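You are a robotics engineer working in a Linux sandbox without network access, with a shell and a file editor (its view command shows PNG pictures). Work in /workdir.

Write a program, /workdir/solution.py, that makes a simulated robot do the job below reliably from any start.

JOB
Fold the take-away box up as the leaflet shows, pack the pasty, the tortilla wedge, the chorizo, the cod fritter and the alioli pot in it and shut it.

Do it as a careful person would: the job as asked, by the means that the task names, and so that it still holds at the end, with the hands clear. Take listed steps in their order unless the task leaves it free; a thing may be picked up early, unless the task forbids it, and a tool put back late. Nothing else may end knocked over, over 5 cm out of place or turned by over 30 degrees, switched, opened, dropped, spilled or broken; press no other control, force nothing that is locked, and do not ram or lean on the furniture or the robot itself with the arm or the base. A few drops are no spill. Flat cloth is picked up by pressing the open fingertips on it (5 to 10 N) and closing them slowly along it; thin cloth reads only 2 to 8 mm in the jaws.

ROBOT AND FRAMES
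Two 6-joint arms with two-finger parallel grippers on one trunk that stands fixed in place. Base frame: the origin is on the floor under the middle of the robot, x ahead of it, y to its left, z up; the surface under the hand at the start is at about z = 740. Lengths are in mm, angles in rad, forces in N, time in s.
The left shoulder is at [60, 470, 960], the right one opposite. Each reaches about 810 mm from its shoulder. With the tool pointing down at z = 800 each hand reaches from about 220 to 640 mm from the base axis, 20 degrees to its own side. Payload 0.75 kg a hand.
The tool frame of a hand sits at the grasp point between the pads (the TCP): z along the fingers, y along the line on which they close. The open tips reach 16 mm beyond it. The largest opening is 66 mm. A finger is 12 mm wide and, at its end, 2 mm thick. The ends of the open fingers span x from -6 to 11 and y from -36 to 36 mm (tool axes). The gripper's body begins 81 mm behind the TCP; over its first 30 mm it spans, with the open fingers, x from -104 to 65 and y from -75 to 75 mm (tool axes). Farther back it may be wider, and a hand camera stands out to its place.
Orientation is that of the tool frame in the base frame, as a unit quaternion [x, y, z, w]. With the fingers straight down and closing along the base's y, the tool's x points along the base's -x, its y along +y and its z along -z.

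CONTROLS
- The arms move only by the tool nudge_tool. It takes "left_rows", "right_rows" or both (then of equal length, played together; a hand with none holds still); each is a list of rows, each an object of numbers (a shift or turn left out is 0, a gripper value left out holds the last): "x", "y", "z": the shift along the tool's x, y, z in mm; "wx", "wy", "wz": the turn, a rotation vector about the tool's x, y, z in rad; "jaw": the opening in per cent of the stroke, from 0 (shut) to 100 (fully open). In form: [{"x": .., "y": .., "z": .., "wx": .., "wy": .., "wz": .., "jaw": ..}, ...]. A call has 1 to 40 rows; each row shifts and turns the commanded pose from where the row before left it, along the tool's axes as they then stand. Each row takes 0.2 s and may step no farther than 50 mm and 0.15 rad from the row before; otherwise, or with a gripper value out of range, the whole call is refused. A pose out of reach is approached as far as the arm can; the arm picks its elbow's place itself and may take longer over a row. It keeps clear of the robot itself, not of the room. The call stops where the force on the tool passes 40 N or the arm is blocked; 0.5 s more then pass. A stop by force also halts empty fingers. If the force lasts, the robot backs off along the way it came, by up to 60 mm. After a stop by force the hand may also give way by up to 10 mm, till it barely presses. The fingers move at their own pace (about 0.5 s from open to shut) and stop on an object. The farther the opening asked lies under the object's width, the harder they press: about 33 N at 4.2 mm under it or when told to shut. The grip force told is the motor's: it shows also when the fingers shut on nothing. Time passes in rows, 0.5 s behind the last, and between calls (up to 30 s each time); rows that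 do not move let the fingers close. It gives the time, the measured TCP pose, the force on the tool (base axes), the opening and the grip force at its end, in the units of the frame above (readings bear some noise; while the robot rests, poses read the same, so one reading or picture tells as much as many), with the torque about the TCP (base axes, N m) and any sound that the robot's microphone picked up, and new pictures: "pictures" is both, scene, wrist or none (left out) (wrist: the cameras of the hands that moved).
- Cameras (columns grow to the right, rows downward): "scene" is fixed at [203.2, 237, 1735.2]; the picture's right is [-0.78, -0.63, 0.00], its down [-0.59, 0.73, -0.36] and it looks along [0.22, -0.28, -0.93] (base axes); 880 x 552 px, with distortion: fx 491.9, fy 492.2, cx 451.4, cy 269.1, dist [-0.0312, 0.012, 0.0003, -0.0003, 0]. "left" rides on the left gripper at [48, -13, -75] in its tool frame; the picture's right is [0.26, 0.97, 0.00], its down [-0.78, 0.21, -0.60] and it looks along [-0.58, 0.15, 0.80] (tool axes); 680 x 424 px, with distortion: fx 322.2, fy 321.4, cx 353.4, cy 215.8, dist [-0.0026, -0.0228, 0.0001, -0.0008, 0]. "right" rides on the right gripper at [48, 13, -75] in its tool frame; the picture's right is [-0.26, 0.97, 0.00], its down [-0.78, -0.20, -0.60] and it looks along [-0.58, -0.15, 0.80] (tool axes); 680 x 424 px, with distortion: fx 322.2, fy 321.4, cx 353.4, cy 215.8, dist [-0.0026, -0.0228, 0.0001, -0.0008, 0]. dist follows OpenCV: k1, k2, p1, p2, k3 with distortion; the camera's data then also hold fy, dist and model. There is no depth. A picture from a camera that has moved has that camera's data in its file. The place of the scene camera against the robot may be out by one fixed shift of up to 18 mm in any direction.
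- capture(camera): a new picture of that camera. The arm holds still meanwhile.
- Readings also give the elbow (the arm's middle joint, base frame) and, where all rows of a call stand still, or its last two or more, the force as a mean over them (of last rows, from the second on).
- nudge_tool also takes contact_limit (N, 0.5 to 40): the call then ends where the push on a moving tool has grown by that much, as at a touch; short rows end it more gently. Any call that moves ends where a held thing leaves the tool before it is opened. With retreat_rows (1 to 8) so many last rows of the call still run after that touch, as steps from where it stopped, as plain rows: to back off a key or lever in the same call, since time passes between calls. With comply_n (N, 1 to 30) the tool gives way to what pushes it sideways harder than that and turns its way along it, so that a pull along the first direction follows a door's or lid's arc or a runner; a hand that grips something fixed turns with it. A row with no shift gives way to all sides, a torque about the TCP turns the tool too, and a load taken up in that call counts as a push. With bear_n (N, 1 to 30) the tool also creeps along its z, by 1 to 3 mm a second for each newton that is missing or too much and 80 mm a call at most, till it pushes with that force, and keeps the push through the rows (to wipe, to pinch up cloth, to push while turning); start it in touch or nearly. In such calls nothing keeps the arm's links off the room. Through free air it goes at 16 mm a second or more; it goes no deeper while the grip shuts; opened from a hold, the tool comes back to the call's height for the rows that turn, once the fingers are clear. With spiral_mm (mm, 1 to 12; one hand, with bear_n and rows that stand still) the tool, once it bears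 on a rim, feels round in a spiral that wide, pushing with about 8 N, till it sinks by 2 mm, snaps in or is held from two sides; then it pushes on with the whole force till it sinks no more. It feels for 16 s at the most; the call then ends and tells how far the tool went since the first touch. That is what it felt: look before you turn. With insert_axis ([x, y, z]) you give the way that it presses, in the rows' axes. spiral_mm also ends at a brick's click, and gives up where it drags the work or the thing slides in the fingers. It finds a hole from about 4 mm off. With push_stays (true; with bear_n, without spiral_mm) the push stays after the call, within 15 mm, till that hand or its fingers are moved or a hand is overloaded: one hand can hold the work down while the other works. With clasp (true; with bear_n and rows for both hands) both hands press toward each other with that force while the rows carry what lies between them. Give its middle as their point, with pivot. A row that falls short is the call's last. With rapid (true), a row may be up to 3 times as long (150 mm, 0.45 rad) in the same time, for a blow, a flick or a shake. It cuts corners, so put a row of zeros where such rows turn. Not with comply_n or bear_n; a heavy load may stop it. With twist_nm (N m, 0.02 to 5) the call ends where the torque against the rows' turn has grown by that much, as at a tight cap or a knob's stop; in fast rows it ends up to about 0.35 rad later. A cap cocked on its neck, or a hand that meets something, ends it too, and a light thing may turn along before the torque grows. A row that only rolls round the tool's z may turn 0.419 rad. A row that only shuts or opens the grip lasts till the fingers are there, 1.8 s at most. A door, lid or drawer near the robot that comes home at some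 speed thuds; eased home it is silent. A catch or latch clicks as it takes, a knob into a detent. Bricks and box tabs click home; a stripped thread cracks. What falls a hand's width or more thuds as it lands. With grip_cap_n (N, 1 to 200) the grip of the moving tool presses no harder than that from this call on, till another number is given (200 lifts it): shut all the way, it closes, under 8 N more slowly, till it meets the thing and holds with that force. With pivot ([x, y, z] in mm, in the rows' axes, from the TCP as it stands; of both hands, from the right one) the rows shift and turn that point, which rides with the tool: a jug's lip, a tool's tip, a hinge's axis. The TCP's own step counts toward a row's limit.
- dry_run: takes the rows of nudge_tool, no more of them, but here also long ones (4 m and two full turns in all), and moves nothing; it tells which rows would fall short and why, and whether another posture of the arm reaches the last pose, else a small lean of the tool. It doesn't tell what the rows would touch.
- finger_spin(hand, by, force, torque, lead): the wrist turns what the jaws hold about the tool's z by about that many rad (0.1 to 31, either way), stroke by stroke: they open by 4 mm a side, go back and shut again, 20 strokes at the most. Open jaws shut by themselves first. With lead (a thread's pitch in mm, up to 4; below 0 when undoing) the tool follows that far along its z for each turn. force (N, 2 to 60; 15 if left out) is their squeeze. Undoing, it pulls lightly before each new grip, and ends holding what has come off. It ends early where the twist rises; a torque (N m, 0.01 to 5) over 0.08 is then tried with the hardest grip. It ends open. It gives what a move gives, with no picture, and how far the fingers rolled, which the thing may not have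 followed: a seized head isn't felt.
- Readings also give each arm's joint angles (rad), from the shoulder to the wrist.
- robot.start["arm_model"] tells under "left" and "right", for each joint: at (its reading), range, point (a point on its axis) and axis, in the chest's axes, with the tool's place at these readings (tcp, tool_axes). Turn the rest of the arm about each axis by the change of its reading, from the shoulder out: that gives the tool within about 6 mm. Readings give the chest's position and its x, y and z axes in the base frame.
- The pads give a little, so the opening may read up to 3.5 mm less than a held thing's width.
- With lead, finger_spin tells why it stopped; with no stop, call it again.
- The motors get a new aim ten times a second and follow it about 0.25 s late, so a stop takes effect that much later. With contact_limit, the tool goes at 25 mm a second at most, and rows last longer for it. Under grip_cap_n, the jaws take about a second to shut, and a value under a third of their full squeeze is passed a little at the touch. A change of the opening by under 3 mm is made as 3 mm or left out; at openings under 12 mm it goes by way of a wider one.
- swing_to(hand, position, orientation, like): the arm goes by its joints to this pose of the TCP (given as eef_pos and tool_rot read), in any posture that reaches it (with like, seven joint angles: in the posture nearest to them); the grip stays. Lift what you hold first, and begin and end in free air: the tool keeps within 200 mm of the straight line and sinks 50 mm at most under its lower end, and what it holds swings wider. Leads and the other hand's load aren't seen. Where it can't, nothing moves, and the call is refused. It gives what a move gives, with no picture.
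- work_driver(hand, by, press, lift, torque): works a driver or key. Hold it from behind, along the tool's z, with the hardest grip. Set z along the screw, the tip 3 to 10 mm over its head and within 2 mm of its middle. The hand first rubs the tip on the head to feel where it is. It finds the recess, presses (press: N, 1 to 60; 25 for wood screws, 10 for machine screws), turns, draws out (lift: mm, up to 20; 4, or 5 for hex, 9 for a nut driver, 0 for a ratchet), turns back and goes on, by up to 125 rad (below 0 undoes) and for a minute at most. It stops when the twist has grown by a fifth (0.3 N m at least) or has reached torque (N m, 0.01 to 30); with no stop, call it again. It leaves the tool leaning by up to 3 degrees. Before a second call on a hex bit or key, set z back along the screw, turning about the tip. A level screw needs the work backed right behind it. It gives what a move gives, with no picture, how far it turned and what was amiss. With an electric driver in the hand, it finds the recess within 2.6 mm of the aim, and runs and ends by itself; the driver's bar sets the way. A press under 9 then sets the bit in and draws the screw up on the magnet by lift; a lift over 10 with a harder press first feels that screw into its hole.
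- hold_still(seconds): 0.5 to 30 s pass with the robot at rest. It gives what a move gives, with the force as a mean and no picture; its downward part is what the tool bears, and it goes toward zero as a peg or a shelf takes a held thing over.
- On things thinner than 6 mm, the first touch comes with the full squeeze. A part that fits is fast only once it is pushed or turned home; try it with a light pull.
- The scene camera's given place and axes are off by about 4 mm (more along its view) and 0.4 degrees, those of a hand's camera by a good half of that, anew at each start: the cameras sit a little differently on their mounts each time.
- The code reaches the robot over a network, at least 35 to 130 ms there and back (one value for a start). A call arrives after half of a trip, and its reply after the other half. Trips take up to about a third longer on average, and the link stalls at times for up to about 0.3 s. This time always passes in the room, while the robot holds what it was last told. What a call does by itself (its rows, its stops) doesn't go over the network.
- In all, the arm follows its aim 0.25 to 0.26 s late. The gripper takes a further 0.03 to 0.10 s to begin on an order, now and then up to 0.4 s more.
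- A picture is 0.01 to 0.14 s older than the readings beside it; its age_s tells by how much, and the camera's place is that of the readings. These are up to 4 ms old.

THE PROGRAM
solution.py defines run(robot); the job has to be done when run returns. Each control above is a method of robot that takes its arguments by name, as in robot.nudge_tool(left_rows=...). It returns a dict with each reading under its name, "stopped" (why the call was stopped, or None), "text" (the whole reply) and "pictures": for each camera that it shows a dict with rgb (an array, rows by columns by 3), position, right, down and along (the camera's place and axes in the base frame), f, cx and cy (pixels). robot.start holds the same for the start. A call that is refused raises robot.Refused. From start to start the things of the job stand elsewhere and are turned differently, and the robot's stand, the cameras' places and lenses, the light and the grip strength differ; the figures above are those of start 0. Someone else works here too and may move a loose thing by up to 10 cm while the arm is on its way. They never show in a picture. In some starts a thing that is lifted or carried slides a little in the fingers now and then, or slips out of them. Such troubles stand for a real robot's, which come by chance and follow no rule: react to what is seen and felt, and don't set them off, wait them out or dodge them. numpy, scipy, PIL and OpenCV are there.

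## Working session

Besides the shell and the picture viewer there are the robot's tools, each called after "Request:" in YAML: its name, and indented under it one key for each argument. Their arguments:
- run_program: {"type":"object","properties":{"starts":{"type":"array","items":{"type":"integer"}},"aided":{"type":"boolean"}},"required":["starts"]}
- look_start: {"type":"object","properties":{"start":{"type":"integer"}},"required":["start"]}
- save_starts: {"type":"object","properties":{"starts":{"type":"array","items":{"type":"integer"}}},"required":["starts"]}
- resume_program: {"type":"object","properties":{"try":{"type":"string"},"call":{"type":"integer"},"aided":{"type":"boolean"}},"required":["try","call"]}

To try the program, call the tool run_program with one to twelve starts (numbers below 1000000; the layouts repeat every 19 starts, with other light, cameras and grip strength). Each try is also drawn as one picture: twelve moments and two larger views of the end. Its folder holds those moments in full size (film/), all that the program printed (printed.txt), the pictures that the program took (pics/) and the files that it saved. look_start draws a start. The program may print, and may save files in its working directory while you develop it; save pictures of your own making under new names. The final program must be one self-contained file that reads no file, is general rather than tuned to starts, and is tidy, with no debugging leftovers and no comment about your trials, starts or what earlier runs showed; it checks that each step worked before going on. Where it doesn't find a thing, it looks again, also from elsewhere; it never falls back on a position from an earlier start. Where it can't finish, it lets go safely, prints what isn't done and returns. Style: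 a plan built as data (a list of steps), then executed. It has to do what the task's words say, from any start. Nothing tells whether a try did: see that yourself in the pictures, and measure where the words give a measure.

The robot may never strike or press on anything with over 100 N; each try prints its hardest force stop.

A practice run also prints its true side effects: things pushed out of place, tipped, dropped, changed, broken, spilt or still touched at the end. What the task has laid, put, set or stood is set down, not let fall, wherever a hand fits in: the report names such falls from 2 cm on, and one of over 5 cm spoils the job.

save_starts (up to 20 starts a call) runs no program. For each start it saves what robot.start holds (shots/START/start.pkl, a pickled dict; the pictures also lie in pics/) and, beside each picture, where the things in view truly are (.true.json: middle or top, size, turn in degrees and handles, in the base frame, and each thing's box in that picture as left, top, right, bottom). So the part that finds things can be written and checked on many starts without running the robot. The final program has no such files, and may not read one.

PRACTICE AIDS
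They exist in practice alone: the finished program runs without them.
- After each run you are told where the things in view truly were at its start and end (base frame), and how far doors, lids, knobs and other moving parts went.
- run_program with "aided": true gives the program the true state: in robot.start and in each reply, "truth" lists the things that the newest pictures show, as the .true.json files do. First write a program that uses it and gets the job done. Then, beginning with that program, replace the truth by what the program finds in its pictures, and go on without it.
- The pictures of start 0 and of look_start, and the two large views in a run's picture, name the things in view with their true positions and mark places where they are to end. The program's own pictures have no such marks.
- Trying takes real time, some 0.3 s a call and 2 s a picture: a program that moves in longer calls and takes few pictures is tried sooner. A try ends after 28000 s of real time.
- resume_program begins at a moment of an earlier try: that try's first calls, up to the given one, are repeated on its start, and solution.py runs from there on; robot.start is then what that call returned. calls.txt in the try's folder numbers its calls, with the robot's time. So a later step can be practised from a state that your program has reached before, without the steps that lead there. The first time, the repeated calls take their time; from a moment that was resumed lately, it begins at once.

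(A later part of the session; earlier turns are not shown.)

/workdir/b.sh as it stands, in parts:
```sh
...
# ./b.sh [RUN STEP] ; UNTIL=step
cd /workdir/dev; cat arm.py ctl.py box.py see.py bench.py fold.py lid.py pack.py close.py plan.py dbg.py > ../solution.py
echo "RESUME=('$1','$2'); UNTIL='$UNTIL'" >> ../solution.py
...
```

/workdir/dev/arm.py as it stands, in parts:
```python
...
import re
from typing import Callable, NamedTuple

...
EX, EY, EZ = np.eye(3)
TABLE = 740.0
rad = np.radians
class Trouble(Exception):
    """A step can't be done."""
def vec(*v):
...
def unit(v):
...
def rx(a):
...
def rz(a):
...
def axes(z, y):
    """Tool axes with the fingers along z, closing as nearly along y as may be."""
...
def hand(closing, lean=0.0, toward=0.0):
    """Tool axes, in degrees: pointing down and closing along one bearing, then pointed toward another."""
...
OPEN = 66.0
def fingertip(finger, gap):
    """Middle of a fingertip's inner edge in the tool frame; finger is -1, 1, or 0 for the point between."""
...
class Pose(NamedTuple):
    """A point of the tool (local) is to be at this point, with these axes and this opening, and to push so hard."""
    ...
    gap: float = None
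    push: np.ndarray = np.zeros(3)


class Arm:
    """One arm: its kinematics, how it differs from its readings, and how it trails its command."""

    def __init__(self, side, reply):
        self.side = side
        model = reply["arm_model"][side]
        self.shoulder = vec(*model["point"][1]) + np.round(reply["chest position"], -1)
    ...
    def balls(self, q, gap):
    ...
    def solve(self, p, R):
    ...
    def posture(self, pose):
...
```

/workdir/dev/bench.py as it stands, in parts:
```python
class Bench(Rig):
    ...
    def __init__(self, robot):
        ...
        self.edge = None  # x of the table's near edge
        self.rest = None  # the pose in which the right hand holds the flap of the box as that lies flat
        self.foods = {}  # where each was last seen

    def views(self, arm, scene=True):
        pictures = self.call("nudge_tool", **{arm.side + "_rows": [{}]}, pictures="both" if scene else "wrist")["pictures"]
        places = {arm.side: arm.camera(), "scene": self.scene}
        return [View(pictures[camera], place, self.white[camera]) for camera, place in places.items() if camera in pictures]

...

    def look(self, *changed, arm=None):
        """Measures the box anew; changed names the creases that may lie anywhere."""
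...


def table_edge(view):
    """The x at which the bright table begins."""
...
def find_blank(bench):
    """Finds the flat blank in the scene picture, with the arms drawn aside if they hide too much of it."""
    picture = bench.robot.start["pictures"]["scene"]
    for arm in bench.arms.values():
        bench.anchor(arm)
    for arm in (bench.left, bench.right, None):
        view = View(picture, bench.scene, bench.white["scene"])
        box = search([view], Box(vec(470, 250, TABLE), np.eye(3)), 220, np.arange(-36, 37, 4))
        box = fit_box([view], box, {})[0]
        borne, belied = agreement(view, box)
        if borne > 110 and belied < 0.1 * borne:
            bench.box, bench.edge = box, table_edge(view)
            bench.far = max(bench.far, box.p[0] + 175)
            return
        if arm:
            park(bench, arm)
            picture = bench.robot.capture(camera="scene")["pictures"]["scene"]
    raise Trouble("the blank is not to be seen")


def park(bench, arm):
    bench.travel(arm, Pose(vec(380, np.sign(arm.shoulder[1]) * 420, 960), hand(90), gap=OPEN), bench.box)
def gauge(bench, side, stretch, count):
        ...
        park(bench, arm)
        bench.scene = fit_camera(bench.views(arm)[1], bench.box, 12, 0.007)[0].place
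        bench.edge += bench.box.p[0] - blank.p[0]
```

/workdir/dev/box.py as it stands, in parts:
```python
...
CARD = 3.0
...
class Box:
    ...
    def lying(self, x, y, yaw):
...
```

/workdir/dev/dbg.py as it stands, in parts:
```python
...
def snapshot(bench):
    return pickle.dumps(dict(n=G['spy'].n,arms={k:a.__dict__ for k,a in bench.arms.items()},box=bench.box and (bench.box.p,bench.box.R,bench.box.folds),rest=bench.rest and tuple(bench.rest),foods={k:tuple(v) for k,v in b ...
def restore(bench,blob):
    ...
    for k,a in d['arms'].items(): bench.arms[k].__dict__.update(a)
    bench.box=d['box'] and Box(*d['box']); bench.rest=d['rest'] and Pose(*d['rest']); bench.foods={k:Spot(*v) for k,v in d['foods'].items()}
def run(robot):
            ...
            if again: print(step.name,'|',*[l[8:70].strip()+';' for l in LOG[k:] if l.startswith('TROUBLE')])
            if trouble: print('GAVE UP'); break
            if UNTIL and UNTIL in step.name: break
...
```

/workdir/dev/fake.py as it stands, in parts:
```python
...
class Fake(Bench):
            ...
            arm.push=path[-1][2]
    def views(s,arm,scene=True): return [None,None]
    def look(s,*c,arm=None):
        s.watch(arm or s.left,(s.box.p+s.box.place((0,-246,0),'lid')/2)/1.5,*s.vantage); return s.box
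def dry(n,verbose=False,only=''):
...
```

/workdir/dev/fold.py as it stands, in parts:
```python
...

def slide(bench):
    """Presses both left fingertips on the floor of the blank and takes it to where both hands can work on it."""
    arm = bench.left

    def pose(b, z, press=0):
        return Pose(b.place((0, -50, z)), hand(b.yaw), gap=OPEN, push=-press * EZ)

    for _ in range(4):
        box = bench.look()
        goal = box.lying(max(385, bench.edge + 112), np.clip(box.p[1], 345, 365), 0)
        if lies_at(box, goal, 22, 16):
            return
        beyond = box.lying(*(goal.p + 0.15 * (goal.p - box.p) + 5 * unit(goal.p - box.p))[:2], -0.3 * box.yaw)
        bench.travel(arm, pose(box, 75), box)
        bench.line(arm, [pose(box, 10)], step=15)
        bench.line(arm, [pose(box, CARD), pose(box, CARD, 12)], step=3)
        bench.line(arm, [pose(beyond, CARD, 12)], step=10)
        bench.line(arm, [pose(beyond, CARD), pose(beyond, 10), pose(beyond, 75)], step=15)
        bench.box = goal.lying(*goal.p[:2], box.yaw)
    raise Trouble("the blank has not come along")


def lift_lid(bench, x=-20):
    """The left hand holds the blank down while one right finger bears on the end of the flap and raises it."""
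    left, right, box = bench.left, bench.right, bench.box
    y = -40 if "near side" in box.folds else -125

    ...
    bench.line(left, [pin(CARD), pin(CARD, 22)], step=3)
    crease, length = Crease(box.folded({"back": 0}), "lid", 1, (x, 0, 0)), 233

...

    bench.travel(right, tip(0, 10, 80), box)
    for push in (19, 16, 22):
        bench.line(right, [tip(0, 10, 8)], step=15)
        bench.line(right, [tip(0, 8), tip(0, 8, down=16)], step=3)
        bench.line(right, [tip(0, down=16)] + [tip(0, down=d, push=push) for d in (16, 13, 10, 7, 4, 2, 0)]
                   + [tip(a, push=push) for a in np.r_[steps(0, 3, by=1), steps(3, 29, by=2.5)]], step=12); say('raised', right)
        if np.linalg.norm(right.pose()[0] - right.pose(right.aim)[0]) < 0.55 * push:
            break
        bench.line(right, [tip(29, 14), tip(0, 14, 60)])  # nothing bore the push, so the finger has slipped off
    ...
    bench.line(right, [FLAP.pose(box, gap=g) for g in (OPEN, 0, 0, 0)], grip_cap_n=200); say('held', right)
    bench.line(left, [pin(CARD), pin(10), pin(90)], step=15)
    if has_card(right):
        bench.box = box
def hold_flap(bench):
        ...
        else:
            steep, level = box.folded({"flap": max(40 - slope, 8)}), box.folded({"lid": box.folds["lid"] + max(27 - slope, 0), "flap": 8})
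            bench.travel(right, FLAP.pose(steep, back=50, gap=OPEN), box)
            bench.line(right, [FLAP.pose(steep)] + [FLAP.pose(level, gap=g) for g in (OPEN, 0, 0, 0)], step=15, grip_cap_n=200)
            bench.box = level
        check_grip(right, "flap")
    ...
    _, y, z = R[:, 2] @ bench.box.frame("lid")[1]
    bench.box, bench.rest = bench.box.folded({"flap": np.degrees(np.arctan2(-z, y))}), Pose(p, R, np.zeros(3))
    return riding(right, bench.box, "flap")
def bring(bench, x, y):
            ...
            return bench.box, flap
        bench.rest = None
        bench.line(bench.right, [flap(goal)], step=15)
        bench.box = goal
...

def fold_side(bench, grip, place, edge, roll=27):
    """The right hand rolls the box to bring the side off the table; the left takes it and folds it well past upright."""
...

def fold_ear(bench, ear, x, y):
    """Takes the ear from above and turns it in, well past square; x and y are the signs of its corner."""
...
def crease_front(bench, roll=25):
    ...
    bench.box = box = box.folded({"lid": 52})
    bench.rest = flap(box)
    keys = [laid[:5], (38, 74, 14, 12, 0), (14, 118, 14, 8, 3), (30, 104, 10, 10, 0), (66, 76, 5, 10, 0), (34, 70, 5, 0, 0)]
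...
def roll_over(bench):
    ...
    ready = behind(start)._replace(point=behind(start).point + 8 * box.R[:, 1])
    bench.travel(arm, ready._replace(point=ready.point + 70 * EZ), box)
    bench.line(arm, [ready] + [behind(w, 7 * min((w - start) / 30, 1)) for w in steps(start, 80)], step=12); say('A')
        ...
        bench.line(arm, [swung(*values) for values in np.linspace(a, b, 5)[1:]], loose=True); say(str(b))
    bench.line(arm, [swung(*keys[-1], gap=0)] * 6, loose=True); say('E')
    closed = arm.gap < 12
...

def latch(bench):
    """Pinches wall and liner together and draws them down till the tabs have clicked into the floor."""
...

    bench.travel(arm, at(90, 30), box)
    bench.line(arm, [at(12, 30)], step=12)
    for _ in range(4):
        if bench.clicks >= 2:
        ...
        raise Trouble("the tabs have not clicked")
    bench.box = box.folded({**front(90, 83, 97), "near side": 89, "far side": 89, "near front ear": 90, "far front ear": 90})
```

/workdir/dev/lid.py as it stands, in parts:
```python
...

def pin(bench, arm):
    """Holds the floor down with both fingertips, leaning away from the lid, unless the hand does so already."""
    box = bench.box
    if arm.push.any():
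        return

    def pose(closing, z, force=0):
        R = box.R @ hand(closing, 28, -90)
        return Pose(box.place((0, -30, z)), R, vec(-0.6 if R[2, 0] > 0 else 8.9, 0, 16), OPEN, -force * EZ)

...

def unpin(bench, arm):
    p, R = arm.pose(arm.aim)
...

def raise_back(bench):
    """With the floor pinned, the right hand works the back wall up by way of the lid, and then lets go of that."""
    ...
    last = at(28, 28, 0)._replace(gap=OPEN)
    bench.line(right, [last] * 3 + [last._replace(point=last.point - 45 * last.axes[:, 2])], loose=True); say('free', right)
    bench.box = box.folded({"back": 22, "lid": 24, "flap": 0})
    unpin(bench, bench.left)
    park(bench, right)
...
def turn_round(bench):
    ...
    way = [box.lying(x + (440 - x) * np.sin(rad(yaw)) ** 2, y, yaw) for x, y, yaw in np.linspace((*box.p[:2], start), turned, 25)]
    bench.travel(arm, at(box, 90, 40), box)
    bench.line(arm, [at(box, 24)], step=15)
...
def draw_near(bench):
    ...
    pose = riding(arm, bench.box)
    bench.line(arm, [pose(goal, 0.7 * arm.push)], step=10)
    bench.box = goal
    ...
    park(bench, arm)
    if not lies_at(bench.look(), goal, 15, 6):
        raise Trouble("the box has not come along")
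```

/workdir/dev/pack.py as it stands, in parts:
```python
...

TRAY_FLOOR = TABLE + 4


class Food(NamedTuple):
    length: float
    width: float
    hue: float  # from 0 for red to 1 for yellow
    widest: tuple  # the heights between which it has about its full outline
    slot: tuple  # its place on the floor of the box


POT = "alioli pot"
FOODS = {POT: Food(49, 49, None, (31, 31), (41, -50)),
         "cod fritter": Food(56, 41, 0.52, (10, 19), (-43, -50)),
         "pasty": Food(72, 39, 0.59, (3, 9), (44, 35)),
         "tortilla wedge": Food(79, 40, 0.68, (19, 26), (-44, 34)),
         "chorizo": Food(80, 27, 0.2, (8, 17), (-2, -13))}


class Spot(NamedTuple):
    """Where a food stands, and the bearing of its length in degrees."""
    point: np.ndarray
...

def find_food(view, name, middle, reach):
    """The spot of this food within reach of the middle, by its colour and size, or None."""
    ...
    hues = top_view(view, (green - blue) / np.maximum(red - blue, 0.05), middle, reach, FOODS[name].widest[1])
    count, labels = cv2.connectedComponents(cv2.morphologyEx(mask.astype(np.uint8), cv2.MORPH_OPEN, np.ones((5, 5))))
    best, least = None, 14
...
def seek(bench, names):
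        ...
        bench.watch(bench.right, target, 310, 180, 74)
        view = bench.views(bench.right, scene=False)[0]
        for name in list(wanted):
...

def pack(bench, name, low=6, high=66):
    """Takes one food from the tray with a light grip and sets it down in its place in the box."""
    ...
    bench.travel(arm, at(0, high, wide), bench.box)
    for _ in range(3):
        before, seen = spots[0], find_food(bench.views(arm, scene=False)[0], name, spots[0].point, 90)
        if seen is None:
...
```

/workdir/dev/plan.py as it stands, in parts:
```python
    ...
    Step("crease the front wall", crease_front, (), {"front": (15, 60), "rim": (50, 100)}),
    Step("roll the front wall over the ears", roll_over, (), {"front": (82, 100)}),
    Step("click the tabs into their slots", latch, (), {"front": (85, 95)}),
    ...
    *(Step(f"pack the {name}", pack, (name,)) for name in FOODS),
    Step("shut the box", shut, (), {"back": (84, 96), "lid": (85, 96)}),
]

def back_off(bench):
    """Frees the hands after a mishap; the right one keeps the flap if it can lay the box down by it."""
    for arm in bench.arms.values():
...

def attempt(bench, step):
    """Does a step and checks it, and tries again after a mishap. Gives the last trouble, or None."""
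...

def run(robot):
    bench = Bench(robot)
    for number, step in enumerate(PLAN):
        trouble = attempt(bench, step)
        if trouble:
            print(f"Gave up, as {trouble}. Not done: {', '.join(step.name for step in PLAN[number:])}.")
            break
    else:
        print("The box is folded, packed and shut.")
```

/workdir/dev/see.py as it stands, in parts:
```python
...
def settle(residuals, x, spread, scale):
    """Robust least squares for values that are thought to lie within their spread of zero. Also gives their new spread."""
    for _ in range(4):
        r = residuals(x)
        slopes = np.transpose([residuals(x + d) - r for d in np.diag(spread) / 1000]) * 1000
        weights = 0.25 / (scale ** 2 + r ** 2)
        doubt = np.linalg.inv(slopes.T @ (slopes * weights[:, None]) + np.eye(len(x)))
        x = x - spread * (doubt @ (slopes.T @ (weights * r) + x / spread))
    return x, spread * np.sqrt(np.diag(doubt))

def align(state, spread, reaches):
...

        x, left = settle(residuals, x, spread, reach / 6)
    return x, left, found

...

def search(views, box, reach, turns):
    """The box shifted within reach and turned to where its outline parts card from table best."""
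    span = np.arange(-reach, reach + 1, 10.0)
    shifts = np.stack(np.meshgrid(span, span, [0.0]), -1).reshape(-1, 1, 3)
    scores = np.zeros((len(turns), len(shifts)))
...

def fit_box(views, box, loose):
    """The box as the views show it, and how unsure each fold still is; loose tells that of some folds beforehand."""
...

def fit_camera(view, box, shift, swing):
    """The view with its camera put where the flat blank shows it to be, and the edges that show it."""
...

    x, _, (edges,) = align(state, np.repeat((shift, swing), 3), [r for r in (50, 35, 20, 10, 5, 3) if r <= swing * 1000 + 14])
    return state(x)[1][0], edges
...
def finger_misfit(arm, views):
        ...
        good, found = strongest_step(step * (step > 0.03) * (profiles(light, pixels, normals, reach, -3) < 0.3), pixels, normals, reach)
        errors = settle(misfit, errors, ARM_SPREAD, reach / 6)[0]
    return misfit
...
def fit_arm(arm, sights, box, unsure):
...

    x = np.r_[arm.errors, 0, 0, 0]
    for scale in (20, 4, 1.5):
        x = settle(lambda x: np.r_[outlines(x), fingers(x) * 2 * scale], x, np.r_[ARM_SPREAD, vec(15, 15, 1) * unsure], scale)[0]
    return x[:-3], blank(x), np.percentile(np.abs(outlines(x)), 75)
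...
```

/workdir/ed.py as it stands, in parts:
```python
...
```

View /workdir/view/a.png

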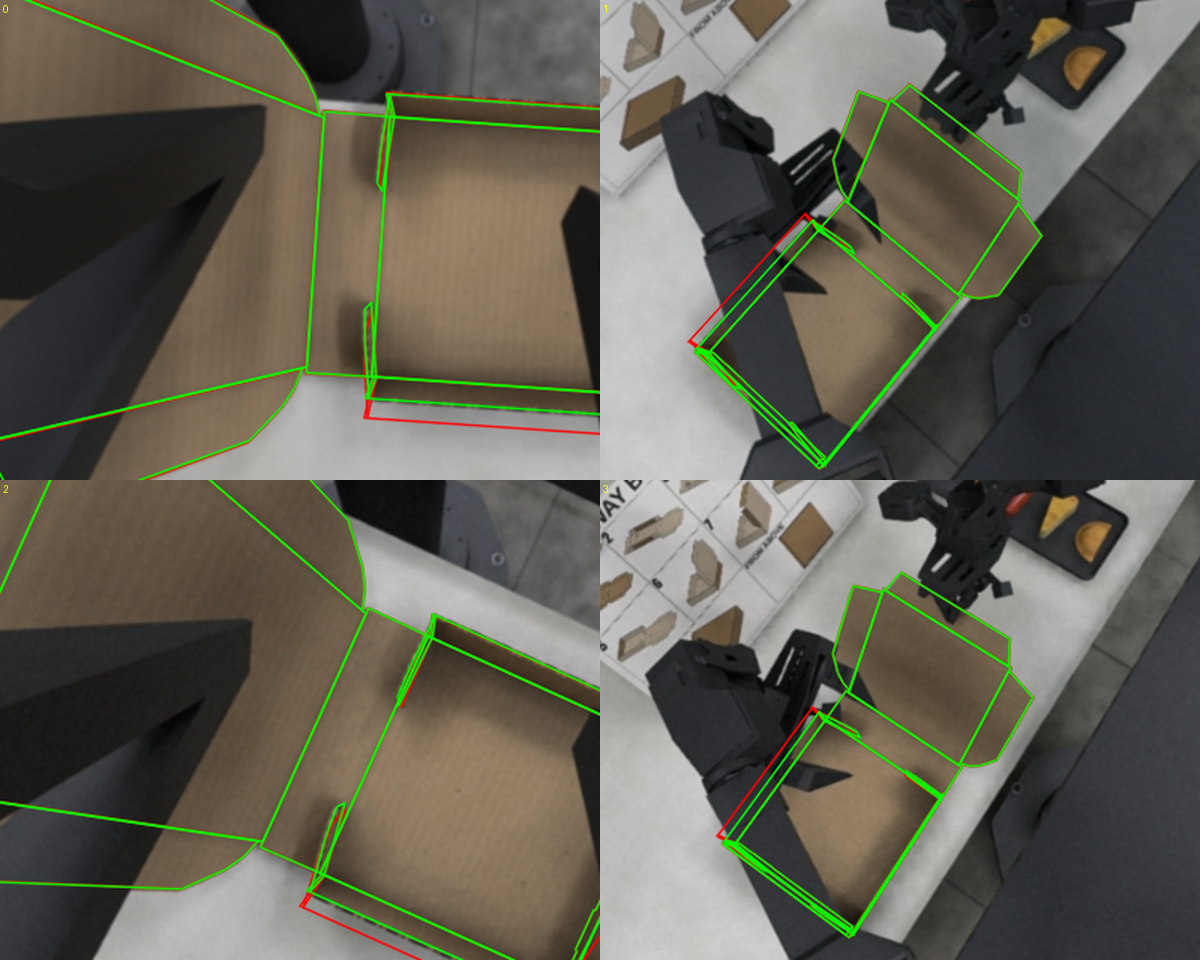

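```bash
cd /workdir && python3 - <<'E'
from ed import *
# ---- seeing
between('see.py','def fit_box','def fit_camera','''def fit_box(views, box, spreads):
    """The box as the views show it; spreads tells by how many degrees each crease may be out."""

    def state(x):
        folds = {name: box.folds.get(name, 0) + change for name, change in zip(spreads, x[3:])}
        return Box(box.p + vec(x[0], x[1], 0), rz(rad(x[2])) @ box.R, folds), views

    return state(align(state, vec(12, 12, 4, *spreads.values()), (30, 18, 10, 5, 3))[0])[0]


''')
sub('see.py','''lie within their spread of zero. Also gives their new spread."""''','''lie within their spread of zero."""''')
sub('see.py','''        doubt = np.linalg.inv(slopes.T @ (slopes * weights[:, None]) + np.eye(len(x)))
        x = x - spread * (doubt @ (slopes.T @ (weights * r) + x / spread))
    return x, spread * np.sqrt(np.diag(doubt))''','''        normal = slopes.T @ (slopes * weights[:, None]) + np.eye(len(x))
        x = x - spread * np.linalg.solve(normal, slopes.T @ (weights * r) + x / spread)
    return x''')
sub('see.py','''        x, left = settle(residuals, x, spread, reach / 6)
    return x, left, found''','''        x = settle(residuals, x, spread, reach / 6)
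    return x, found''')
sub('see.py','''    x, _, (edges,) = align(state, np.repeat((shift, swing), 3), [r for r in (50, 35, 20, 10, 5, 3) if r <= swing * 1000 + 14])''',
'''    reaches = [reach for reach in (50, 35, 20, 10, 5, 3) if reach <= swing * 1000 + 14]
    x, (edges,) = align(state, np.repeat((shift, swing), 3), reaches)''')
sub('see.py','ARM_SPREAD, reach / 6)[0]','ARM_SPREAD, reach / 6)')
sub('see.py','''        x = settle(lambda x: np.r_[outlines(x), fingers(x) * 2 * scale], x, np.r_[ARM_SPREAD, vec(15, 15, 1) * unsure], scale)[0]''',
'''        x = settle(lambda x: np.r_[outlines(x), fingers(x) * 2 * scale], x, spread, scale)''')
sub('see.py','    x = np.r_[arm.errors, 0, 0, 0]\n','    x, spread = np.r_[arm.errors, 0, 0, 0], np.r_[ARM_SPREAD, vec(15, 15, 1) * unsure]\n')
between('bench.py','    def look(self','def table_edge','''    def look(self, *changed):
        """Measures the box anew; changed names the creases that may lie anywhere."""
        middle = (2 * self.box.p + self.box.place((0, -246, 0), "lid")) / 3
        for vantage in (self.vantage, (380, 135, 65), (400, 70, 55)):
            self.watch(self.left, middle, *vantage)
            views = self.views(self.left)
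            for lost in (False, True):
                spreads = {**dict.fromkeys(self.box.folds, 7 if lost else 2), **dict.fromkeys(changed, 10)}
                box = fit_box(views, search(views, self.box, 140) if lost else self.box, spreads)
                for panel in changed:
                    box = fit_box(views, scan_fold(views, box, panel), spreads)
                borne, belied = np.sum([agreement(view, box) for view in views], 0)
                report(self, box, borne, belied, views)
                if borne > 80 and belied < 0.12 * borne:
                    self.box = box
                    return box
        raise Trouble("the box can't be made out")

    def overview(self):
        return View(self.call("capture", camera="scene")["pictures"]["scene"], self.scene, self.white["scene"])

    def approach(self, arm, pose):
        """Takes the hand to a pose beside the box, and makes sure that the box has stayed meanwhile."""
        self.travel(arm, pose, self.box)
        borne, belied = agreement(self.overview(), self.box); note(f'  approach {borne}/{belied}')
        if belied > 12 + 0.3 * borne:
            raise Trouble("the box has been moved")

    def press(self, arm, pose, force):
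        """Sets the fingertips down from above on the card at this pose, and presses."""
        self.approach(arm, pose.raised(72))
        self.line(arm, [pose.raised(8)], step=15)
        self.line(arm, [pose, pose._replace(push=-force * EZ)], step=3)

    def lift_off(self, arm):
        here = Pose(*arm.pose(arm.aim), np.zeros(3))
        self.line(arm, [here.raised(height) for height in (0, 8, 85)], step=15)


''')
sub('see.py','def search(views, box, reach, turns):','def search(views, box, reach):')
sub('see.py','    span = np.arange(-reach, reach + 1, 10.0)\n','    span, turns = np.arange(-reach, reach + 1, 10.0), np.arange(-36, 37, 4)\n')
between('bench.py','    picture = bench.robot.start["pictures"]["scene"]','def park','''    for arm in bench.arms.values():
        bench.anchor(arm)
    for arm in (None, bench.left, bench.right):
        if arm:
            park(bench, arm)
        view = bench.overview()
        box = fit_box([view], search([view], Box(vec(470, 250, TABLE), np.eye(3)), 220), {})
        borne, belied = agreement(view, box)
        if borne > 110 and belied < 0.1 * borne:
            bench.box, bench.edge = box, table_edge(view)
            bench.far = max(bench.far, box.p[0] + 175)
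            return
    raise Trouble("the blank is not to be seen")


''')
sub('bench.py','fit_camera(bench.views(arm)[1], bench.box','fit_camera(bench.overview(), bench.box')
sub('bench.py','self.rest = None  # the pose in which the right hand holds the flap of the box as that lies flat','self.way_down = []  # the poses by which the right hand can set down what it holds')
sub('arm.py','''    push: np.ndarray = np.zeros(3)

''','''    push: np.ndarray = np.zeros(3)

    def raised(self, height):
        return self._replace(point=self.point + height * EZ)

    def drawn_back(self, length):
        return self._replace(point=self.point - length * self.axes[:, 2])

''')
# ---- base
between('fold.py','def slide','def lift_lid','''def slide(bench):
    """Presses both left fingertips on the floor of the blank and takes it to where both hands can work on it."""
    arm = bench.left

    def pose(b, press=0):
        return Pose(b.place((0, -50, CARD)), hand(b.yaw), gap=OPEN, push=-press * EZ)

    for _ in range(4):
        box = bench.look()
        goal = box.lying(max(385, bench.edge + 112), np.clip(box.p[1], 345, 365), 0)
        if lies_at(box, goal, 22, 16):
            return
        beyond = box.lying(*(goal.p + 0.15 * (goal.p - box.p) + 5 * unit(goal.p - box.p))[:2], -0.3 * box.yaw)
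        bench.press(arm, pose(box), 12)
        bench.line(arm, [pose(beyond, 12)], step=10)
        bench.lift_off(arm)
        bench.box = goal.lying(*goal.p[:2], box.yaw)
    raise Trouble("the blank has not come along")


''')
between('fold.py','    y = -40 if "near side"','    crease, length','''    spot = box.place((x, -40 if "near side" in box.folds else -125, CARD))
    bench.press(left, Pose(spot, box.R @ hand(180, 33, -90), vec(-0.6, 0, 16), OPEN), 22)
''')
between('fold.py','    bench.travel(right, tip(0, 10, 80), box)','        if np.linalg.norm(right.pose()[0]','''    bench.travel(right, tip(0, 10, 80), box)
    for push in (19, 22, 16):
        bench.line(right, [tip(0, 8, 8)], step=15)
        bench.line(right, [tip(0, 7), tip(0, 7, down=14)], step=3)
        bench.line(right, [tip(0, down=12)] + [tip(0, down=d, push=push) for d in (11, 10, 9, 8, 8, 8)], step=12); say('against', right)
        bench.line(right, [tip(0, down=d, push=push) for d in (6, 4, 2, 0)]
                   + [tip(a, push=push) for a in np.r_[steps(0, 3, by=1), steps(3, 29, by=2.5)]], step=12); say('raised', right)
''')
sub('fold.py','    bench.line(left, [pin(CARD), pin(10), pin(90)], step=15)\n','    bench.lift_off(left)\n')
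sub('fold.py','''            steep, level = box.folded({"flap": max(40 - slope, 8)}), box.folded({"lid": box.folds["lid"] + max(27 - slope, 0), "flap": 8})
            bench.travel(right, FLAP.pose(steep, back=50, gap=OPEN), box)
            bench.line(right, [FLAP.pose(steep)] + [FLAP.pose(level, gap=g) for g in (OPEN, 0, 0, 0)], step=15, grip_cap_n=200)
''','''            steep = box.folded({"flap": max(40 - slope, 8)})
            level = box.folded({"lid": box.folds["lid"] + max(27 - slope, 0), "flap": 8})
            bench.approach(right, FLAP.pose(steep, back=50, gap=OPEN))
            bench.line(right, [FLAP.pose(steep)] + [FLAP.pose(level, gap=g) for g in (OPEN, 0, 0, 0)], step=15, grip_cap_n=200)
''')
sub('fold.py','''bench.box, bench.rest = bench.box.folded({"flap": np.degrees(np.arctan2(-z, y))}), Pose(p, R, np.zeros(3))''','''bench.box, bench.way_down = bench.box.folded({"flap": np.degrees(np.arctan2(-z, y))}), [Pose(p, R, np.zeros(3))]''')
sub('fold.py','        bench.rest = None\n','        bench.way_down = []\n')
sub('fold.py','bench.rest = flap(box)','bench.way_down = [flap(box)]')
between('fold.py','def fold_side','def fold_ear','''def fold_side(bench, grip, place, edge, roll=27, deep=-10):
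    """The right hand rolls the box to bring the side off the table; the left takes it and folds it well past upright.

    The fresh crease is stiff and needs a deep grip; a shallow one then leaves the hand room to fold it all the way.
    """
    left, right = bench.left, bench.right
    box, flap = bring(bench, *place)

    def at(angle, tilt=0, **options):
        return grip.pose(rolled(box, edge, tilt).folded({grip.panel: angle}), **options)

    first = max(32, box.folds.get(grip.panel, 0))
    bench.line(right, [flap(rolled(box, edge, a)) for a in steps(0, roll)]); say('rolled', right)
    bench.travel(left, at(first, roll - 2, back=75, gap=OPEN), rolled(box, edge, roll))
    bench.line(left, [at(first, roll - 2, back=deep)], step=15); say('around')
    bench.line(left, [at(first, roll - 2, back=deep, gap=0)] * 4, grip_cap_n=200); say('shut')
    check_grip(left, grip.panel)
    path = np.linspace((first, roll - 2), (max(first, 67), 0), 10)[1:]
    bench.together({left: [at(*values, back=deep) for values in path],
                    right: [flap(rolled(box, edge, tilt)) for _, tilt in path]}, step=30); say('laid')
    bench.line(left, [at(a, back=deep, push=-3 * EZ) for a in steps(path[-1, 0], 120, 75, by=6)], step=30); say('creased')
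    bench.line(left, [at(70, back=deep, gap=20)] * 2 + [at(70)] * 2 + [at(70, gap=0)] * 3, step=30); say('regrip')
    check_grip(left, grip.panel)
    bench.line(left, [at(a, push=-3 * EZ) for a in steps(70, 141)], step=30); say('over')
    bench.call("hold_still", seconds=3)
    bench.line(left, [at(a) for a in steps(141, 84, by=7)], step=30)
    bench.line(left, [at(84, gap=30)] * 2 + [at(82, back=80)]); say('free')
    bench.box = box.folded({grip.panel: 79})


''')
between('fold.py','    bench.line(arm, [swung(*keys[-1], gap=0)] * 6','def latch','''    for down, inward in ((0, 3), (-4, -3), (0, -7), (-6, 0)):
        bench.line(arm, [swung(93, 4, -7, down, inward, gap=0)] * 6, loose=True); say('E')
        if closed := arm.gap < 12:
            break
    bench.line(arm, [Pose(box.place((0, 98.5, z)), tool(0), gap=30 if closed else OPEN) for z in (11, 11, 11, 11, 90)], loose=True); say('out')
    bench.box = box.folded({**front(90, 80, 100), "near side": 89, "far side": 89} if closed else front(55, 80, 45))


''')
sub('fold.py','''    for _ in range(4):
        if bench.clicks >= 2:
            break
        for cap in (6, 12):''','''    for force in (15, 19, 13, 25, 16):
        if bench.clicks >= 2:
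            break
        for cap in (6, force):''')
sub('fold.py','''    bench.travel(arm, at(90, 30), box)
    bench.line(arm, [at(12, 30)], step=12)
    for force''','''    bench.travel(arm, at(90, 30), box)
    bench.line(arm, [at(12, 30)], step=12)
    for force''')
sub('fold.py','''    bench.box = box.folded({**front(90, 83, 97), "near side": 89, "far side": 89, "near front ear": 90, "far front ear": 90})''','''    bench.box = box.folded({**front(90, 83, 97), "near front ear": 90, "far front ear": 90})''')
sub('fold.py','''ready._replace(point=ready.point + 70 * EZ)''','ready.raised(70)')
# ---- lid
between('lid.py','def pin','def raise_back','''def pin(bench, arm):
    """Holds the floor down with both fingertips, leaning away from the lid, unless the hand does so already."""
    if not arm.push.any():
        poses = [Pose(bench.box.place((0, -30, CARD)), R, vec(-0.6 if R[2, 0] > 0 else 8.9, 0, 16), OPEN)
                 for R in (bench.box.R @ hand(closing, 28, -90) for closing in (0, 180))]
        bench.press(arm, max(poses, key=lambda pose: bench.ease(arm, [pose])), 24)


''')
sub('lid.py','unpin(bench, bench.left)','bench.lift_off(bench.left)')
sub('lid.py','unpin(bench, arm)','bench.lift_off(arm)')
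sub('lid.py','[last._replace(point=last.point - 45 * last.axes[:, 2])]','[last.drawn_back(45)]')
sub('lid.py','''    bench.box = box.folded({"back": 22, "lid": 24, "flap": 0})''','''    bench.box, bench.way_down = box.folded({"back": 20, "lid": 25, "flap": 0}), []''')
sub('lid.py','    bench.travel(arm, at(box, 90, 40), box)','    bench.approach(arm, at(box, 90, 40))')
sub('lid.py','''    bench.line(arm, [pose(goal, 0.7 * arm.push)], step=10)''','''    beyond = goal.lying(*(goal.p + 8 * unit(goal.p - bench.box.p))[:2], goal.yaw)
    bench.line(arm, [pose(beyond, 0.7 * arm.push)], step=10)''')
sub('lid.py','lies_at(bench.look(), goal, 15, 6)','lies_at(bench.look(), goal, 22, 8)')
sub('dbg.py',"rest=bench.rest and tuple(bench.rest)","rest=[tuple(p) for p in bench.way_down]")
sub('dbg.py',"'box','rest','foods'","'box','way_down','foods'")
sub('dbg.py',"bench.rest=d['rest'] and Pose(*d['rest'])","bench.way_down=[Pose(*p) for p in d['rest']] if isinstance(d['rest'],list) else []")
E
```

```text
(no output)
```

```bash
cd /workdir && python3 - <<'E'
from ed import *
between('pack.py','class Food','class Spot','''class Food(NamedTuple):
    length: float
    width: float
    hue: float  # from 0 for red to 1 for yellow
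    widest: tuple  # the heights between which it has about its full outline
    hold: float  # the height of the fingertips that take it
    slot: tuple  # its place on the floor of the box


POT = "alioli pot"
FOODS = {POT: Food(49, 49, None, (31, 31), 12, (41, -50)),
         "cod fritter": Food(56, 41, 0.52, (10, 19), 5, (-43, -50)),
         "pasty": Food(72, 39, 0.59, (3, 9), 2, (44, 35)),
         "tortilla wedge": Food(79, 40, 0.68, (19, 26), 5, (-44, 34)),
         "chorizo": Food(80, 27, 0.2, (8, 17), 5, (-2, -13))}


''')
between('pack.py','def find_food','    count, labels','''def food_mask(view, name, middle, reach):
    """Where, on the level plane, the picture shows food at all the heights at which this one is widest."""
    coloured = ((view.tint > 0.2) & (cv2.GaussianBlur(view.colour[..., 0], (0, 0), 1.0) > 0.25)).astype(np.float32)
    return np.all([top_view(view, coloured, middle, reach, height) > 0.5 for height in FOODS[name].widest], 0)


def find_food(view, name, middle, reach):
    """The spot of this food within reach of the middle, by its colour and size, or None."""
    if name == POT:
        return find_pot(view, middle, reach)
    red, green, blue = cv2.split(cv2.GaussianBlur(view.colour, (0, 0), 1.0))
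    mask = food_mask(view, name, middle, reach)
    hues = top_view(view, (green - blue) / np.maximum(red - blue, 0.05), middle, reach, FOODS[name].widest[1])
''')
between('pack.py','def pack(',None,'''def best_style(bench, name, spots):
    """The way to hold this food that suits the arm best, all along from the one spot to the other."""
    arm, food, walls = bench.right, FOODS[name], bench.box.distances(but="floor")

    def merit(style):
        carried = [style.pose(spots, share, food.hold + LIFT) for share in np.linspace(0, 1, 9)]
        ends = [style.pose(spots, share, food.hold) for share in (0, 1)]
        ease = min(bench.ease(arm, ends[:1] + carried + ends[1:]), 1)
        for pose in ends if ease > -np.inf else ():
            points, sizes = arm.balls(arm.posture(pose), food.width + 6)
            ease = min(ease, 0.7 + (walls(points) - sizes).min() / 12)
        return ease - style.lean / 100

    turns = itertools.product((-90, -75, -105), (0, 20, 45, -20, -45, -90)) if name == POT else ((0, 0), (180, 0), (-180, 0))
    style = max(itertools.starmap(Style, itertools.product((0, 180), (0, 10, 18, 25, 32), turns)), key=merit); note(style, merit(style))
    if merit(style) < -0.5:
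        raise Trouble(f"the {name} is out of reach")
    return style


def pack(bench, name):
    """Takes one food with a light grip and sets it down in its place in the box."""
    arm, food = bench.right, FOODS[name]
    seek(bench, [name])
    if is_packed(bench.box, bench.foods[name]):
        return
    spots = [bench.foods[name], slot_of(bench.box, name)]
    style, low, high = best_style(bench, name, spots), food.hold - 1.5 * bench.grasps[name], food.hold + LIFT

    def at(share, height, gap=None):
        return style.pose(spots, share, height, gap)

    def overlooking(share):
        return at(share, high + 5, OPEN)._replace(local=fingertip(0, 0) - 15 * EX)

    bench.travel(arm, overlooking(0), bench.box)
    spots[1] = slot_of(bench.look(), name)
    for _ in range(3):
        before, seen = spots[0], find_food(bench.views(arm)[0], name, spots[0].point, 90)
        if seen is None:
            raise Trouble(f"the {name} is no longer there")
        turned = (seen.bearing - before.bearing + 90) % 180 - 90
        spots[0] = bench.foods[name] = Spot(seen.point, before.bearing + turned); tell(name, seen)
        if np.linalg.norm(seen.point - before.point) < 8:
            break
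        style = best_style(bench, name, spots)
        bench.travel(arm, overlooking(0), bench.box)
    bench.line(arm, [at(0, 45, min(food.width + 13, OPEN)), at(0, low + 10)], step=10)
    bench.line(arm, [at(0, low)] * 2, step=4); say('down', arm)
    bench.line(arm, [at(0, low, 0)] * 10, grip_cap_n=4); say('shut', arm)
    bench.grasps[name] += 1
    held = arm.gap
    if not 0.45 * food.width < held < food.width + 6:
        raise Trouble(f"the {name} is not in the hand")
    bench.way_down = [at(0, high), at(0, low)]
    bench.line(arm, [at(0, high)], step=10); say('lifted', arm)
    bench.line(arm, [at(share, high) for share in np.linspace(0, 1, 9)[1:]], step=15); say('over', arm)
    if arm.gap < 0.4 * food.width:
        raise Trouble(f"the {name} has left the hand")
    bench.foods[name], bench.way_down = spots[1], []
    bench.line(arm, [at(1, low + 10)], step=10, loose=True)
    bench.line(arm, [at(1, low + 1)] * 2, step=3, loose=True); say('set', arm)
    bench.line(arm, [at(1, low + 1, arm.gap + 12)] * 4 + [at(1, high), overlooking(1)], step=10, grip_cap_n=200); say('free', arm)
    view = bench.views(arm)[0]
    seen = find_food(view, name, spots[1].point, 90)
    if seen and is_packed(bench.box, seen):
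        bench.foods[name] = seen; tell(name, seen)
    elif name == POT or food_mask(view, name, spots[1].point, 6).mean() < 0.6:
        raise Trouble(f"the {name} is not to be seen in the box")
''')
sub('pack.py','TRAY_FLOOR = TABLE + 4\n','TRAY_FLOOR = TABLE + 4\nLIFT = 58  # takes a food over the walls of the box\n')
sub('pack.py','bench.views(bench.right, scene=False)[0]','bench.views(bench.right)[0]')
sub('bench.py','def views(self, arm, scene=True):','def views(self, arm, pictures="wrist"):')
sub('bench.py','''        pictures = self.call("nudge_tool", **{arm.side + "_rows": [{}]}, pictures="both" if scene else "wrist")["pictures"]''','''        taken = self.call("nudge_tool", **{arm.side + "_rows": [{}]}, pictures=pictures)["pictures"]''')
sub('bench.py','[View(pictures[camera], place, self.white[camera]) for camera, place in places.items() if camera in pictures]','[View(taken[camera], place, self.white[camera]) for camera, place in places.items() if camera in taken]')
sub('bench.py','views = self.views(self.left)','views = self.views(self.left, "both")')
sub('bench.py','bench.views(arm, scene=False)[0]','bench.views(arm)[0]')
sub('bench.py','        self.foods = {}  # where each was last seen\n','        self.foods = {}  # where each was last seen\n        self.grasps = Counter()  # how often each has been taken\n')
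sub('arm.py','from typing import','from collections import Counter\nfrom typing import')
open('dev/close.py','w').write('''

# ---------------------------------------------------------------- shutting

def swing_lid(bench):
    """The right hand blocks the front wall; the left pushes the lid over, sliding down it to stand the back wall up."""
    left, right, box = bench.left, bench.right, bench.box

    def block(off, z):
        return Pose(box.place((0, 104 + off, z)), box.R @ hand(-90, 45, -90), gap=0)

    def behind(back, lid, r, dip, push=0, off=0, drag=0):
        shape = box.folded({"back": back, "lid": lid})
        R = box.R @ rx(-rad(dip)) @ axes(EY, -EZ)
        gap = np.interp(r, (100, 150), (OPEN, 30))
        return Pose(shape.place((0, -149.5 - r, -off), "lid"), R, fingertip(-1, gap), gap, shape.frame("lid")[1] @ vec(0, drag, push))

    now = box.folds["back"], box.folds["lid"], 175, 10, 0
    keys = [(*now, 12, 0), (*now, 0, 0), (33, 38, 150, 10, 1, 0, 1), (45, 42, 80, 14, 2, 0, 3), (68, 42, 45, 30, 3, 0, 5),
            (91, 33, 45, 32, 5, 0, 4), (91, 40, 45, 37, 6, 0, 3), (91, 52, 45, 45, 6, 0, 2), (91, 66, 45, 54, 6, 0, 1)]
    start = behind(*keys[0])
    bench.approach(right, block(30, 70))
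    bench.line(right, [block(12, 27), block(2, 27)], step=15); say('stop', right)
    bench.travel(left, start._replace(point=start.point - 50 * box.R[:, 1]), box)
    bench.line(left, [start]); say('under')
    for a, b in zip(keys, keys[1:]):
        bench.line(left, sweep(behind, [a, b], (4, 2, 10, 5, 2, 4, 2)), loose=True); say(str(b))
    bench.line(left, [astride_rear(box)] * 2, loose=True); say('astride')
    bench.line(right, [block(40, 70)])


def astride_rear(box, forward=0):
    """One finger on the back wall and one on the half-shut lid."""
    shape = box.folded({"back": 90, "lid": 66})
    top, wall = shape.place((0, -194.5, 0), "lid"), shape.place((0, -130, 0), "back")
    gap = np.linalg.norm(top - wall) + 0.8
    return Pose(wall, axes(np.cross(top - wall, box.R[:, 0]), wall - top), fingertip(1, gap), gap, forward * box.R[:, 1] - 6 * EZ)


def shut(bench):
    """With the left hand astride the rear, the right one bends the flap in behind the front wall and presses the lid home."""
    left, right, box = bench.left, bench.right, bench.box

    def astride_flap(lid, flap, off=0, wide=0, down=0, back=0):
        shape = box.folded({"back": 90, "lid": lid, "flap": flap})
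        top, face = shape.place((0, -302.5, 0), "lid"), shape.place((0, -369.5, -wide), "flap")
        gap = np.linalg.norm(face - top) + 0.8
        R = axes(np.cross(face - top, box.R[:, 0]), top - face)
        return Pose(top - off * R[:, 2], R, fingertip(1, gap), gap, -down * EZ - back * box.R[:, 1])

    def on_lid(lid, down):
        top = box.folded({"back": 90, "lid": lid}).place((0, -302.5, 0), "lid")
        return Pose(top, box.R @ hand(-90, 4, -90), fingertip(1, OPEN), OPEN, -down * EZ)

    swing_lid(bench)
    keys = [(62, 76, 50, 10, 0, 0), (66, 76, 0, 10, 0, 0), (70, 76, 0, 4, 1, 0), (72, 110, 0, 0, 2, 5),
            (78, 110, 0, 0, 2, 5), (81.5, 106, 0, 0, 2, 5)]
    bench.travel(right, astride_flap(*keys[0]), box.folded({"back": 90, "lid": 62}))
    for a, b in zip(keys, keys[1:]):
        poses = sweep(astride_flap, [a, b], (2, 5, 10, 5, 2, 2))
        bench.together({right: poses, left: [astride_rear(box, f) for f in np.linspace(a[5], b[5], len(poses) + 1)[1:]]}, loose=True); say(str(b), right)
    bench.together({right: [on_lid(82, 3)], left: [astride_rear(box)]}, loose=True); say('open', right)
    for lid, down in ((85, 4), (90, 4), (90, 14)):
        bench.line(right, [on_lid(lid, down)], step=4, loose=True); say(str((lid, down)), right)
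    for arm in (left, right):
        here = Pose(*arm.pose(arm.aim), np.zeros(3))
        bench.line(arm, [here.drawn_back(length) for length in (0, 10, 90)], step=15); say('off', arm)
    bench.box = box.folded({"back": 89, "lid": 92, "flap": 87})
    park(bench, right)
''')
between('plan.py','def back_off','def attempt','''def let_go(bench, arm):
    """Opens the hand and draws it back as far as it will go."""
    here = Pose(*arm.pose(), np.zeros(3), min(arm.gap + 25, OPEN))
    for back, up in ((0, 0), (0, 0), (20, 0), (45, 15), (60, 40)):
        with suppress(Trouble):
            bench.line(arm, [here.drawn_back(back).raised(up)] * 2, step=12, loose=True, grip_cap_n=200)


def back_off(bench, keep_flap):
    """Frees the hands after a mishap; the right one first sets down what it holds."""
    let_go(bench, bench.left)
    if bench.way_down and bench.right.gap > 0.8:
        with suppress(Trouble):
            bench.line(bench.right, bench.way_down, step=12, loose=True)
    if not (keep_flap and has_card(bench.right)):
        bench.way_down = []
        let_go(bench, bench.right)


''')
sub('arm.py','from typing import','from contextlib import suppress\nfrom typing import')
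sub('plan.py','for _ in range(3):','for _ in range(4):')
sub('plan.py','back_off(bench)\n','back_off(bench, keep_flap=True)\n')
sub('plan.py','''{"front": (82, 100)}),''','''{"front": (82, 100), "near side": (74, 100), "far side": (74, 100)}),''')
sub('plan.py','''{"back": (84, 96), "lid": (85, 96)}''','''{"back": (82, 97), "lid": (84, 100), "flap": (70, 110)}''')
between('plan.py','def run(',None,'''def run(robot):
    bench = Bench(robot)
    for number, step in enumerate(PLAN):
        trouble = attempt(bench, step)
        if trouble:
            back_off(bench, keep_flap=False)
            print(f"Gave up, as {trouble}. Not done: {', '.join(left.name for left in PLAN[number:])}.")
            return
    print("The box is folded, packed and shut.")
''')
sub('dbg.py',"if trouble: print('GAVE UP'); break","if trouble: back_off(bench,False); print('GAVE UP'); break")
sub('fake.py',"def views(s,arm,scene=True): return [None,None]","def views(s,arm,p=None): return [None,None]\n    def overview(s): return None")
sub('fake.py',"s.watch(arm or s.left","s.watch(s.left")
E
./b.sh && cd dev && python3 fake.py 2 7 11 | cut -c1-200
```

```text
2 | take hold of the flap | l jump 0.07 reach 517 q4 0.63 lim 0.23 room 37 rows 171 | r jump 0.69 reach 509 q4 0.21 lim 0.46 room 31 rows 111 | 0.2s
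2 | fold the far wing | l jump 0.17 reach 520 q4 0.54 lim 0.30 room 6 rows 123 | 0.2s
7 | take hold of the flap | l jump 0.07 reach 529 q4 0.59 lim 0.27 room 37 rows 172 | r jump 0.85 reach 500 q4 0.16 lim 0.48 room 25 rows 111 | 0.2s
7 | fold the far wing | l jump 0.17 reach 520 q4 0.54 lim 0.31 room 6 rows 123 | 0.2s
11 | take hold of the flap | l jump 0.06 reach 516 q4 0.59 lim 0.26 room 37 rows 174 | r jump 0.68 reach 504 q4 0.23 lim 0.47 room 47 rows 112 | 0.2s
11 | fold the far wing | l jump 0.17 reach 520 q4 0.54 lim 0.30 room 6 rows 123 | 0.2s
```

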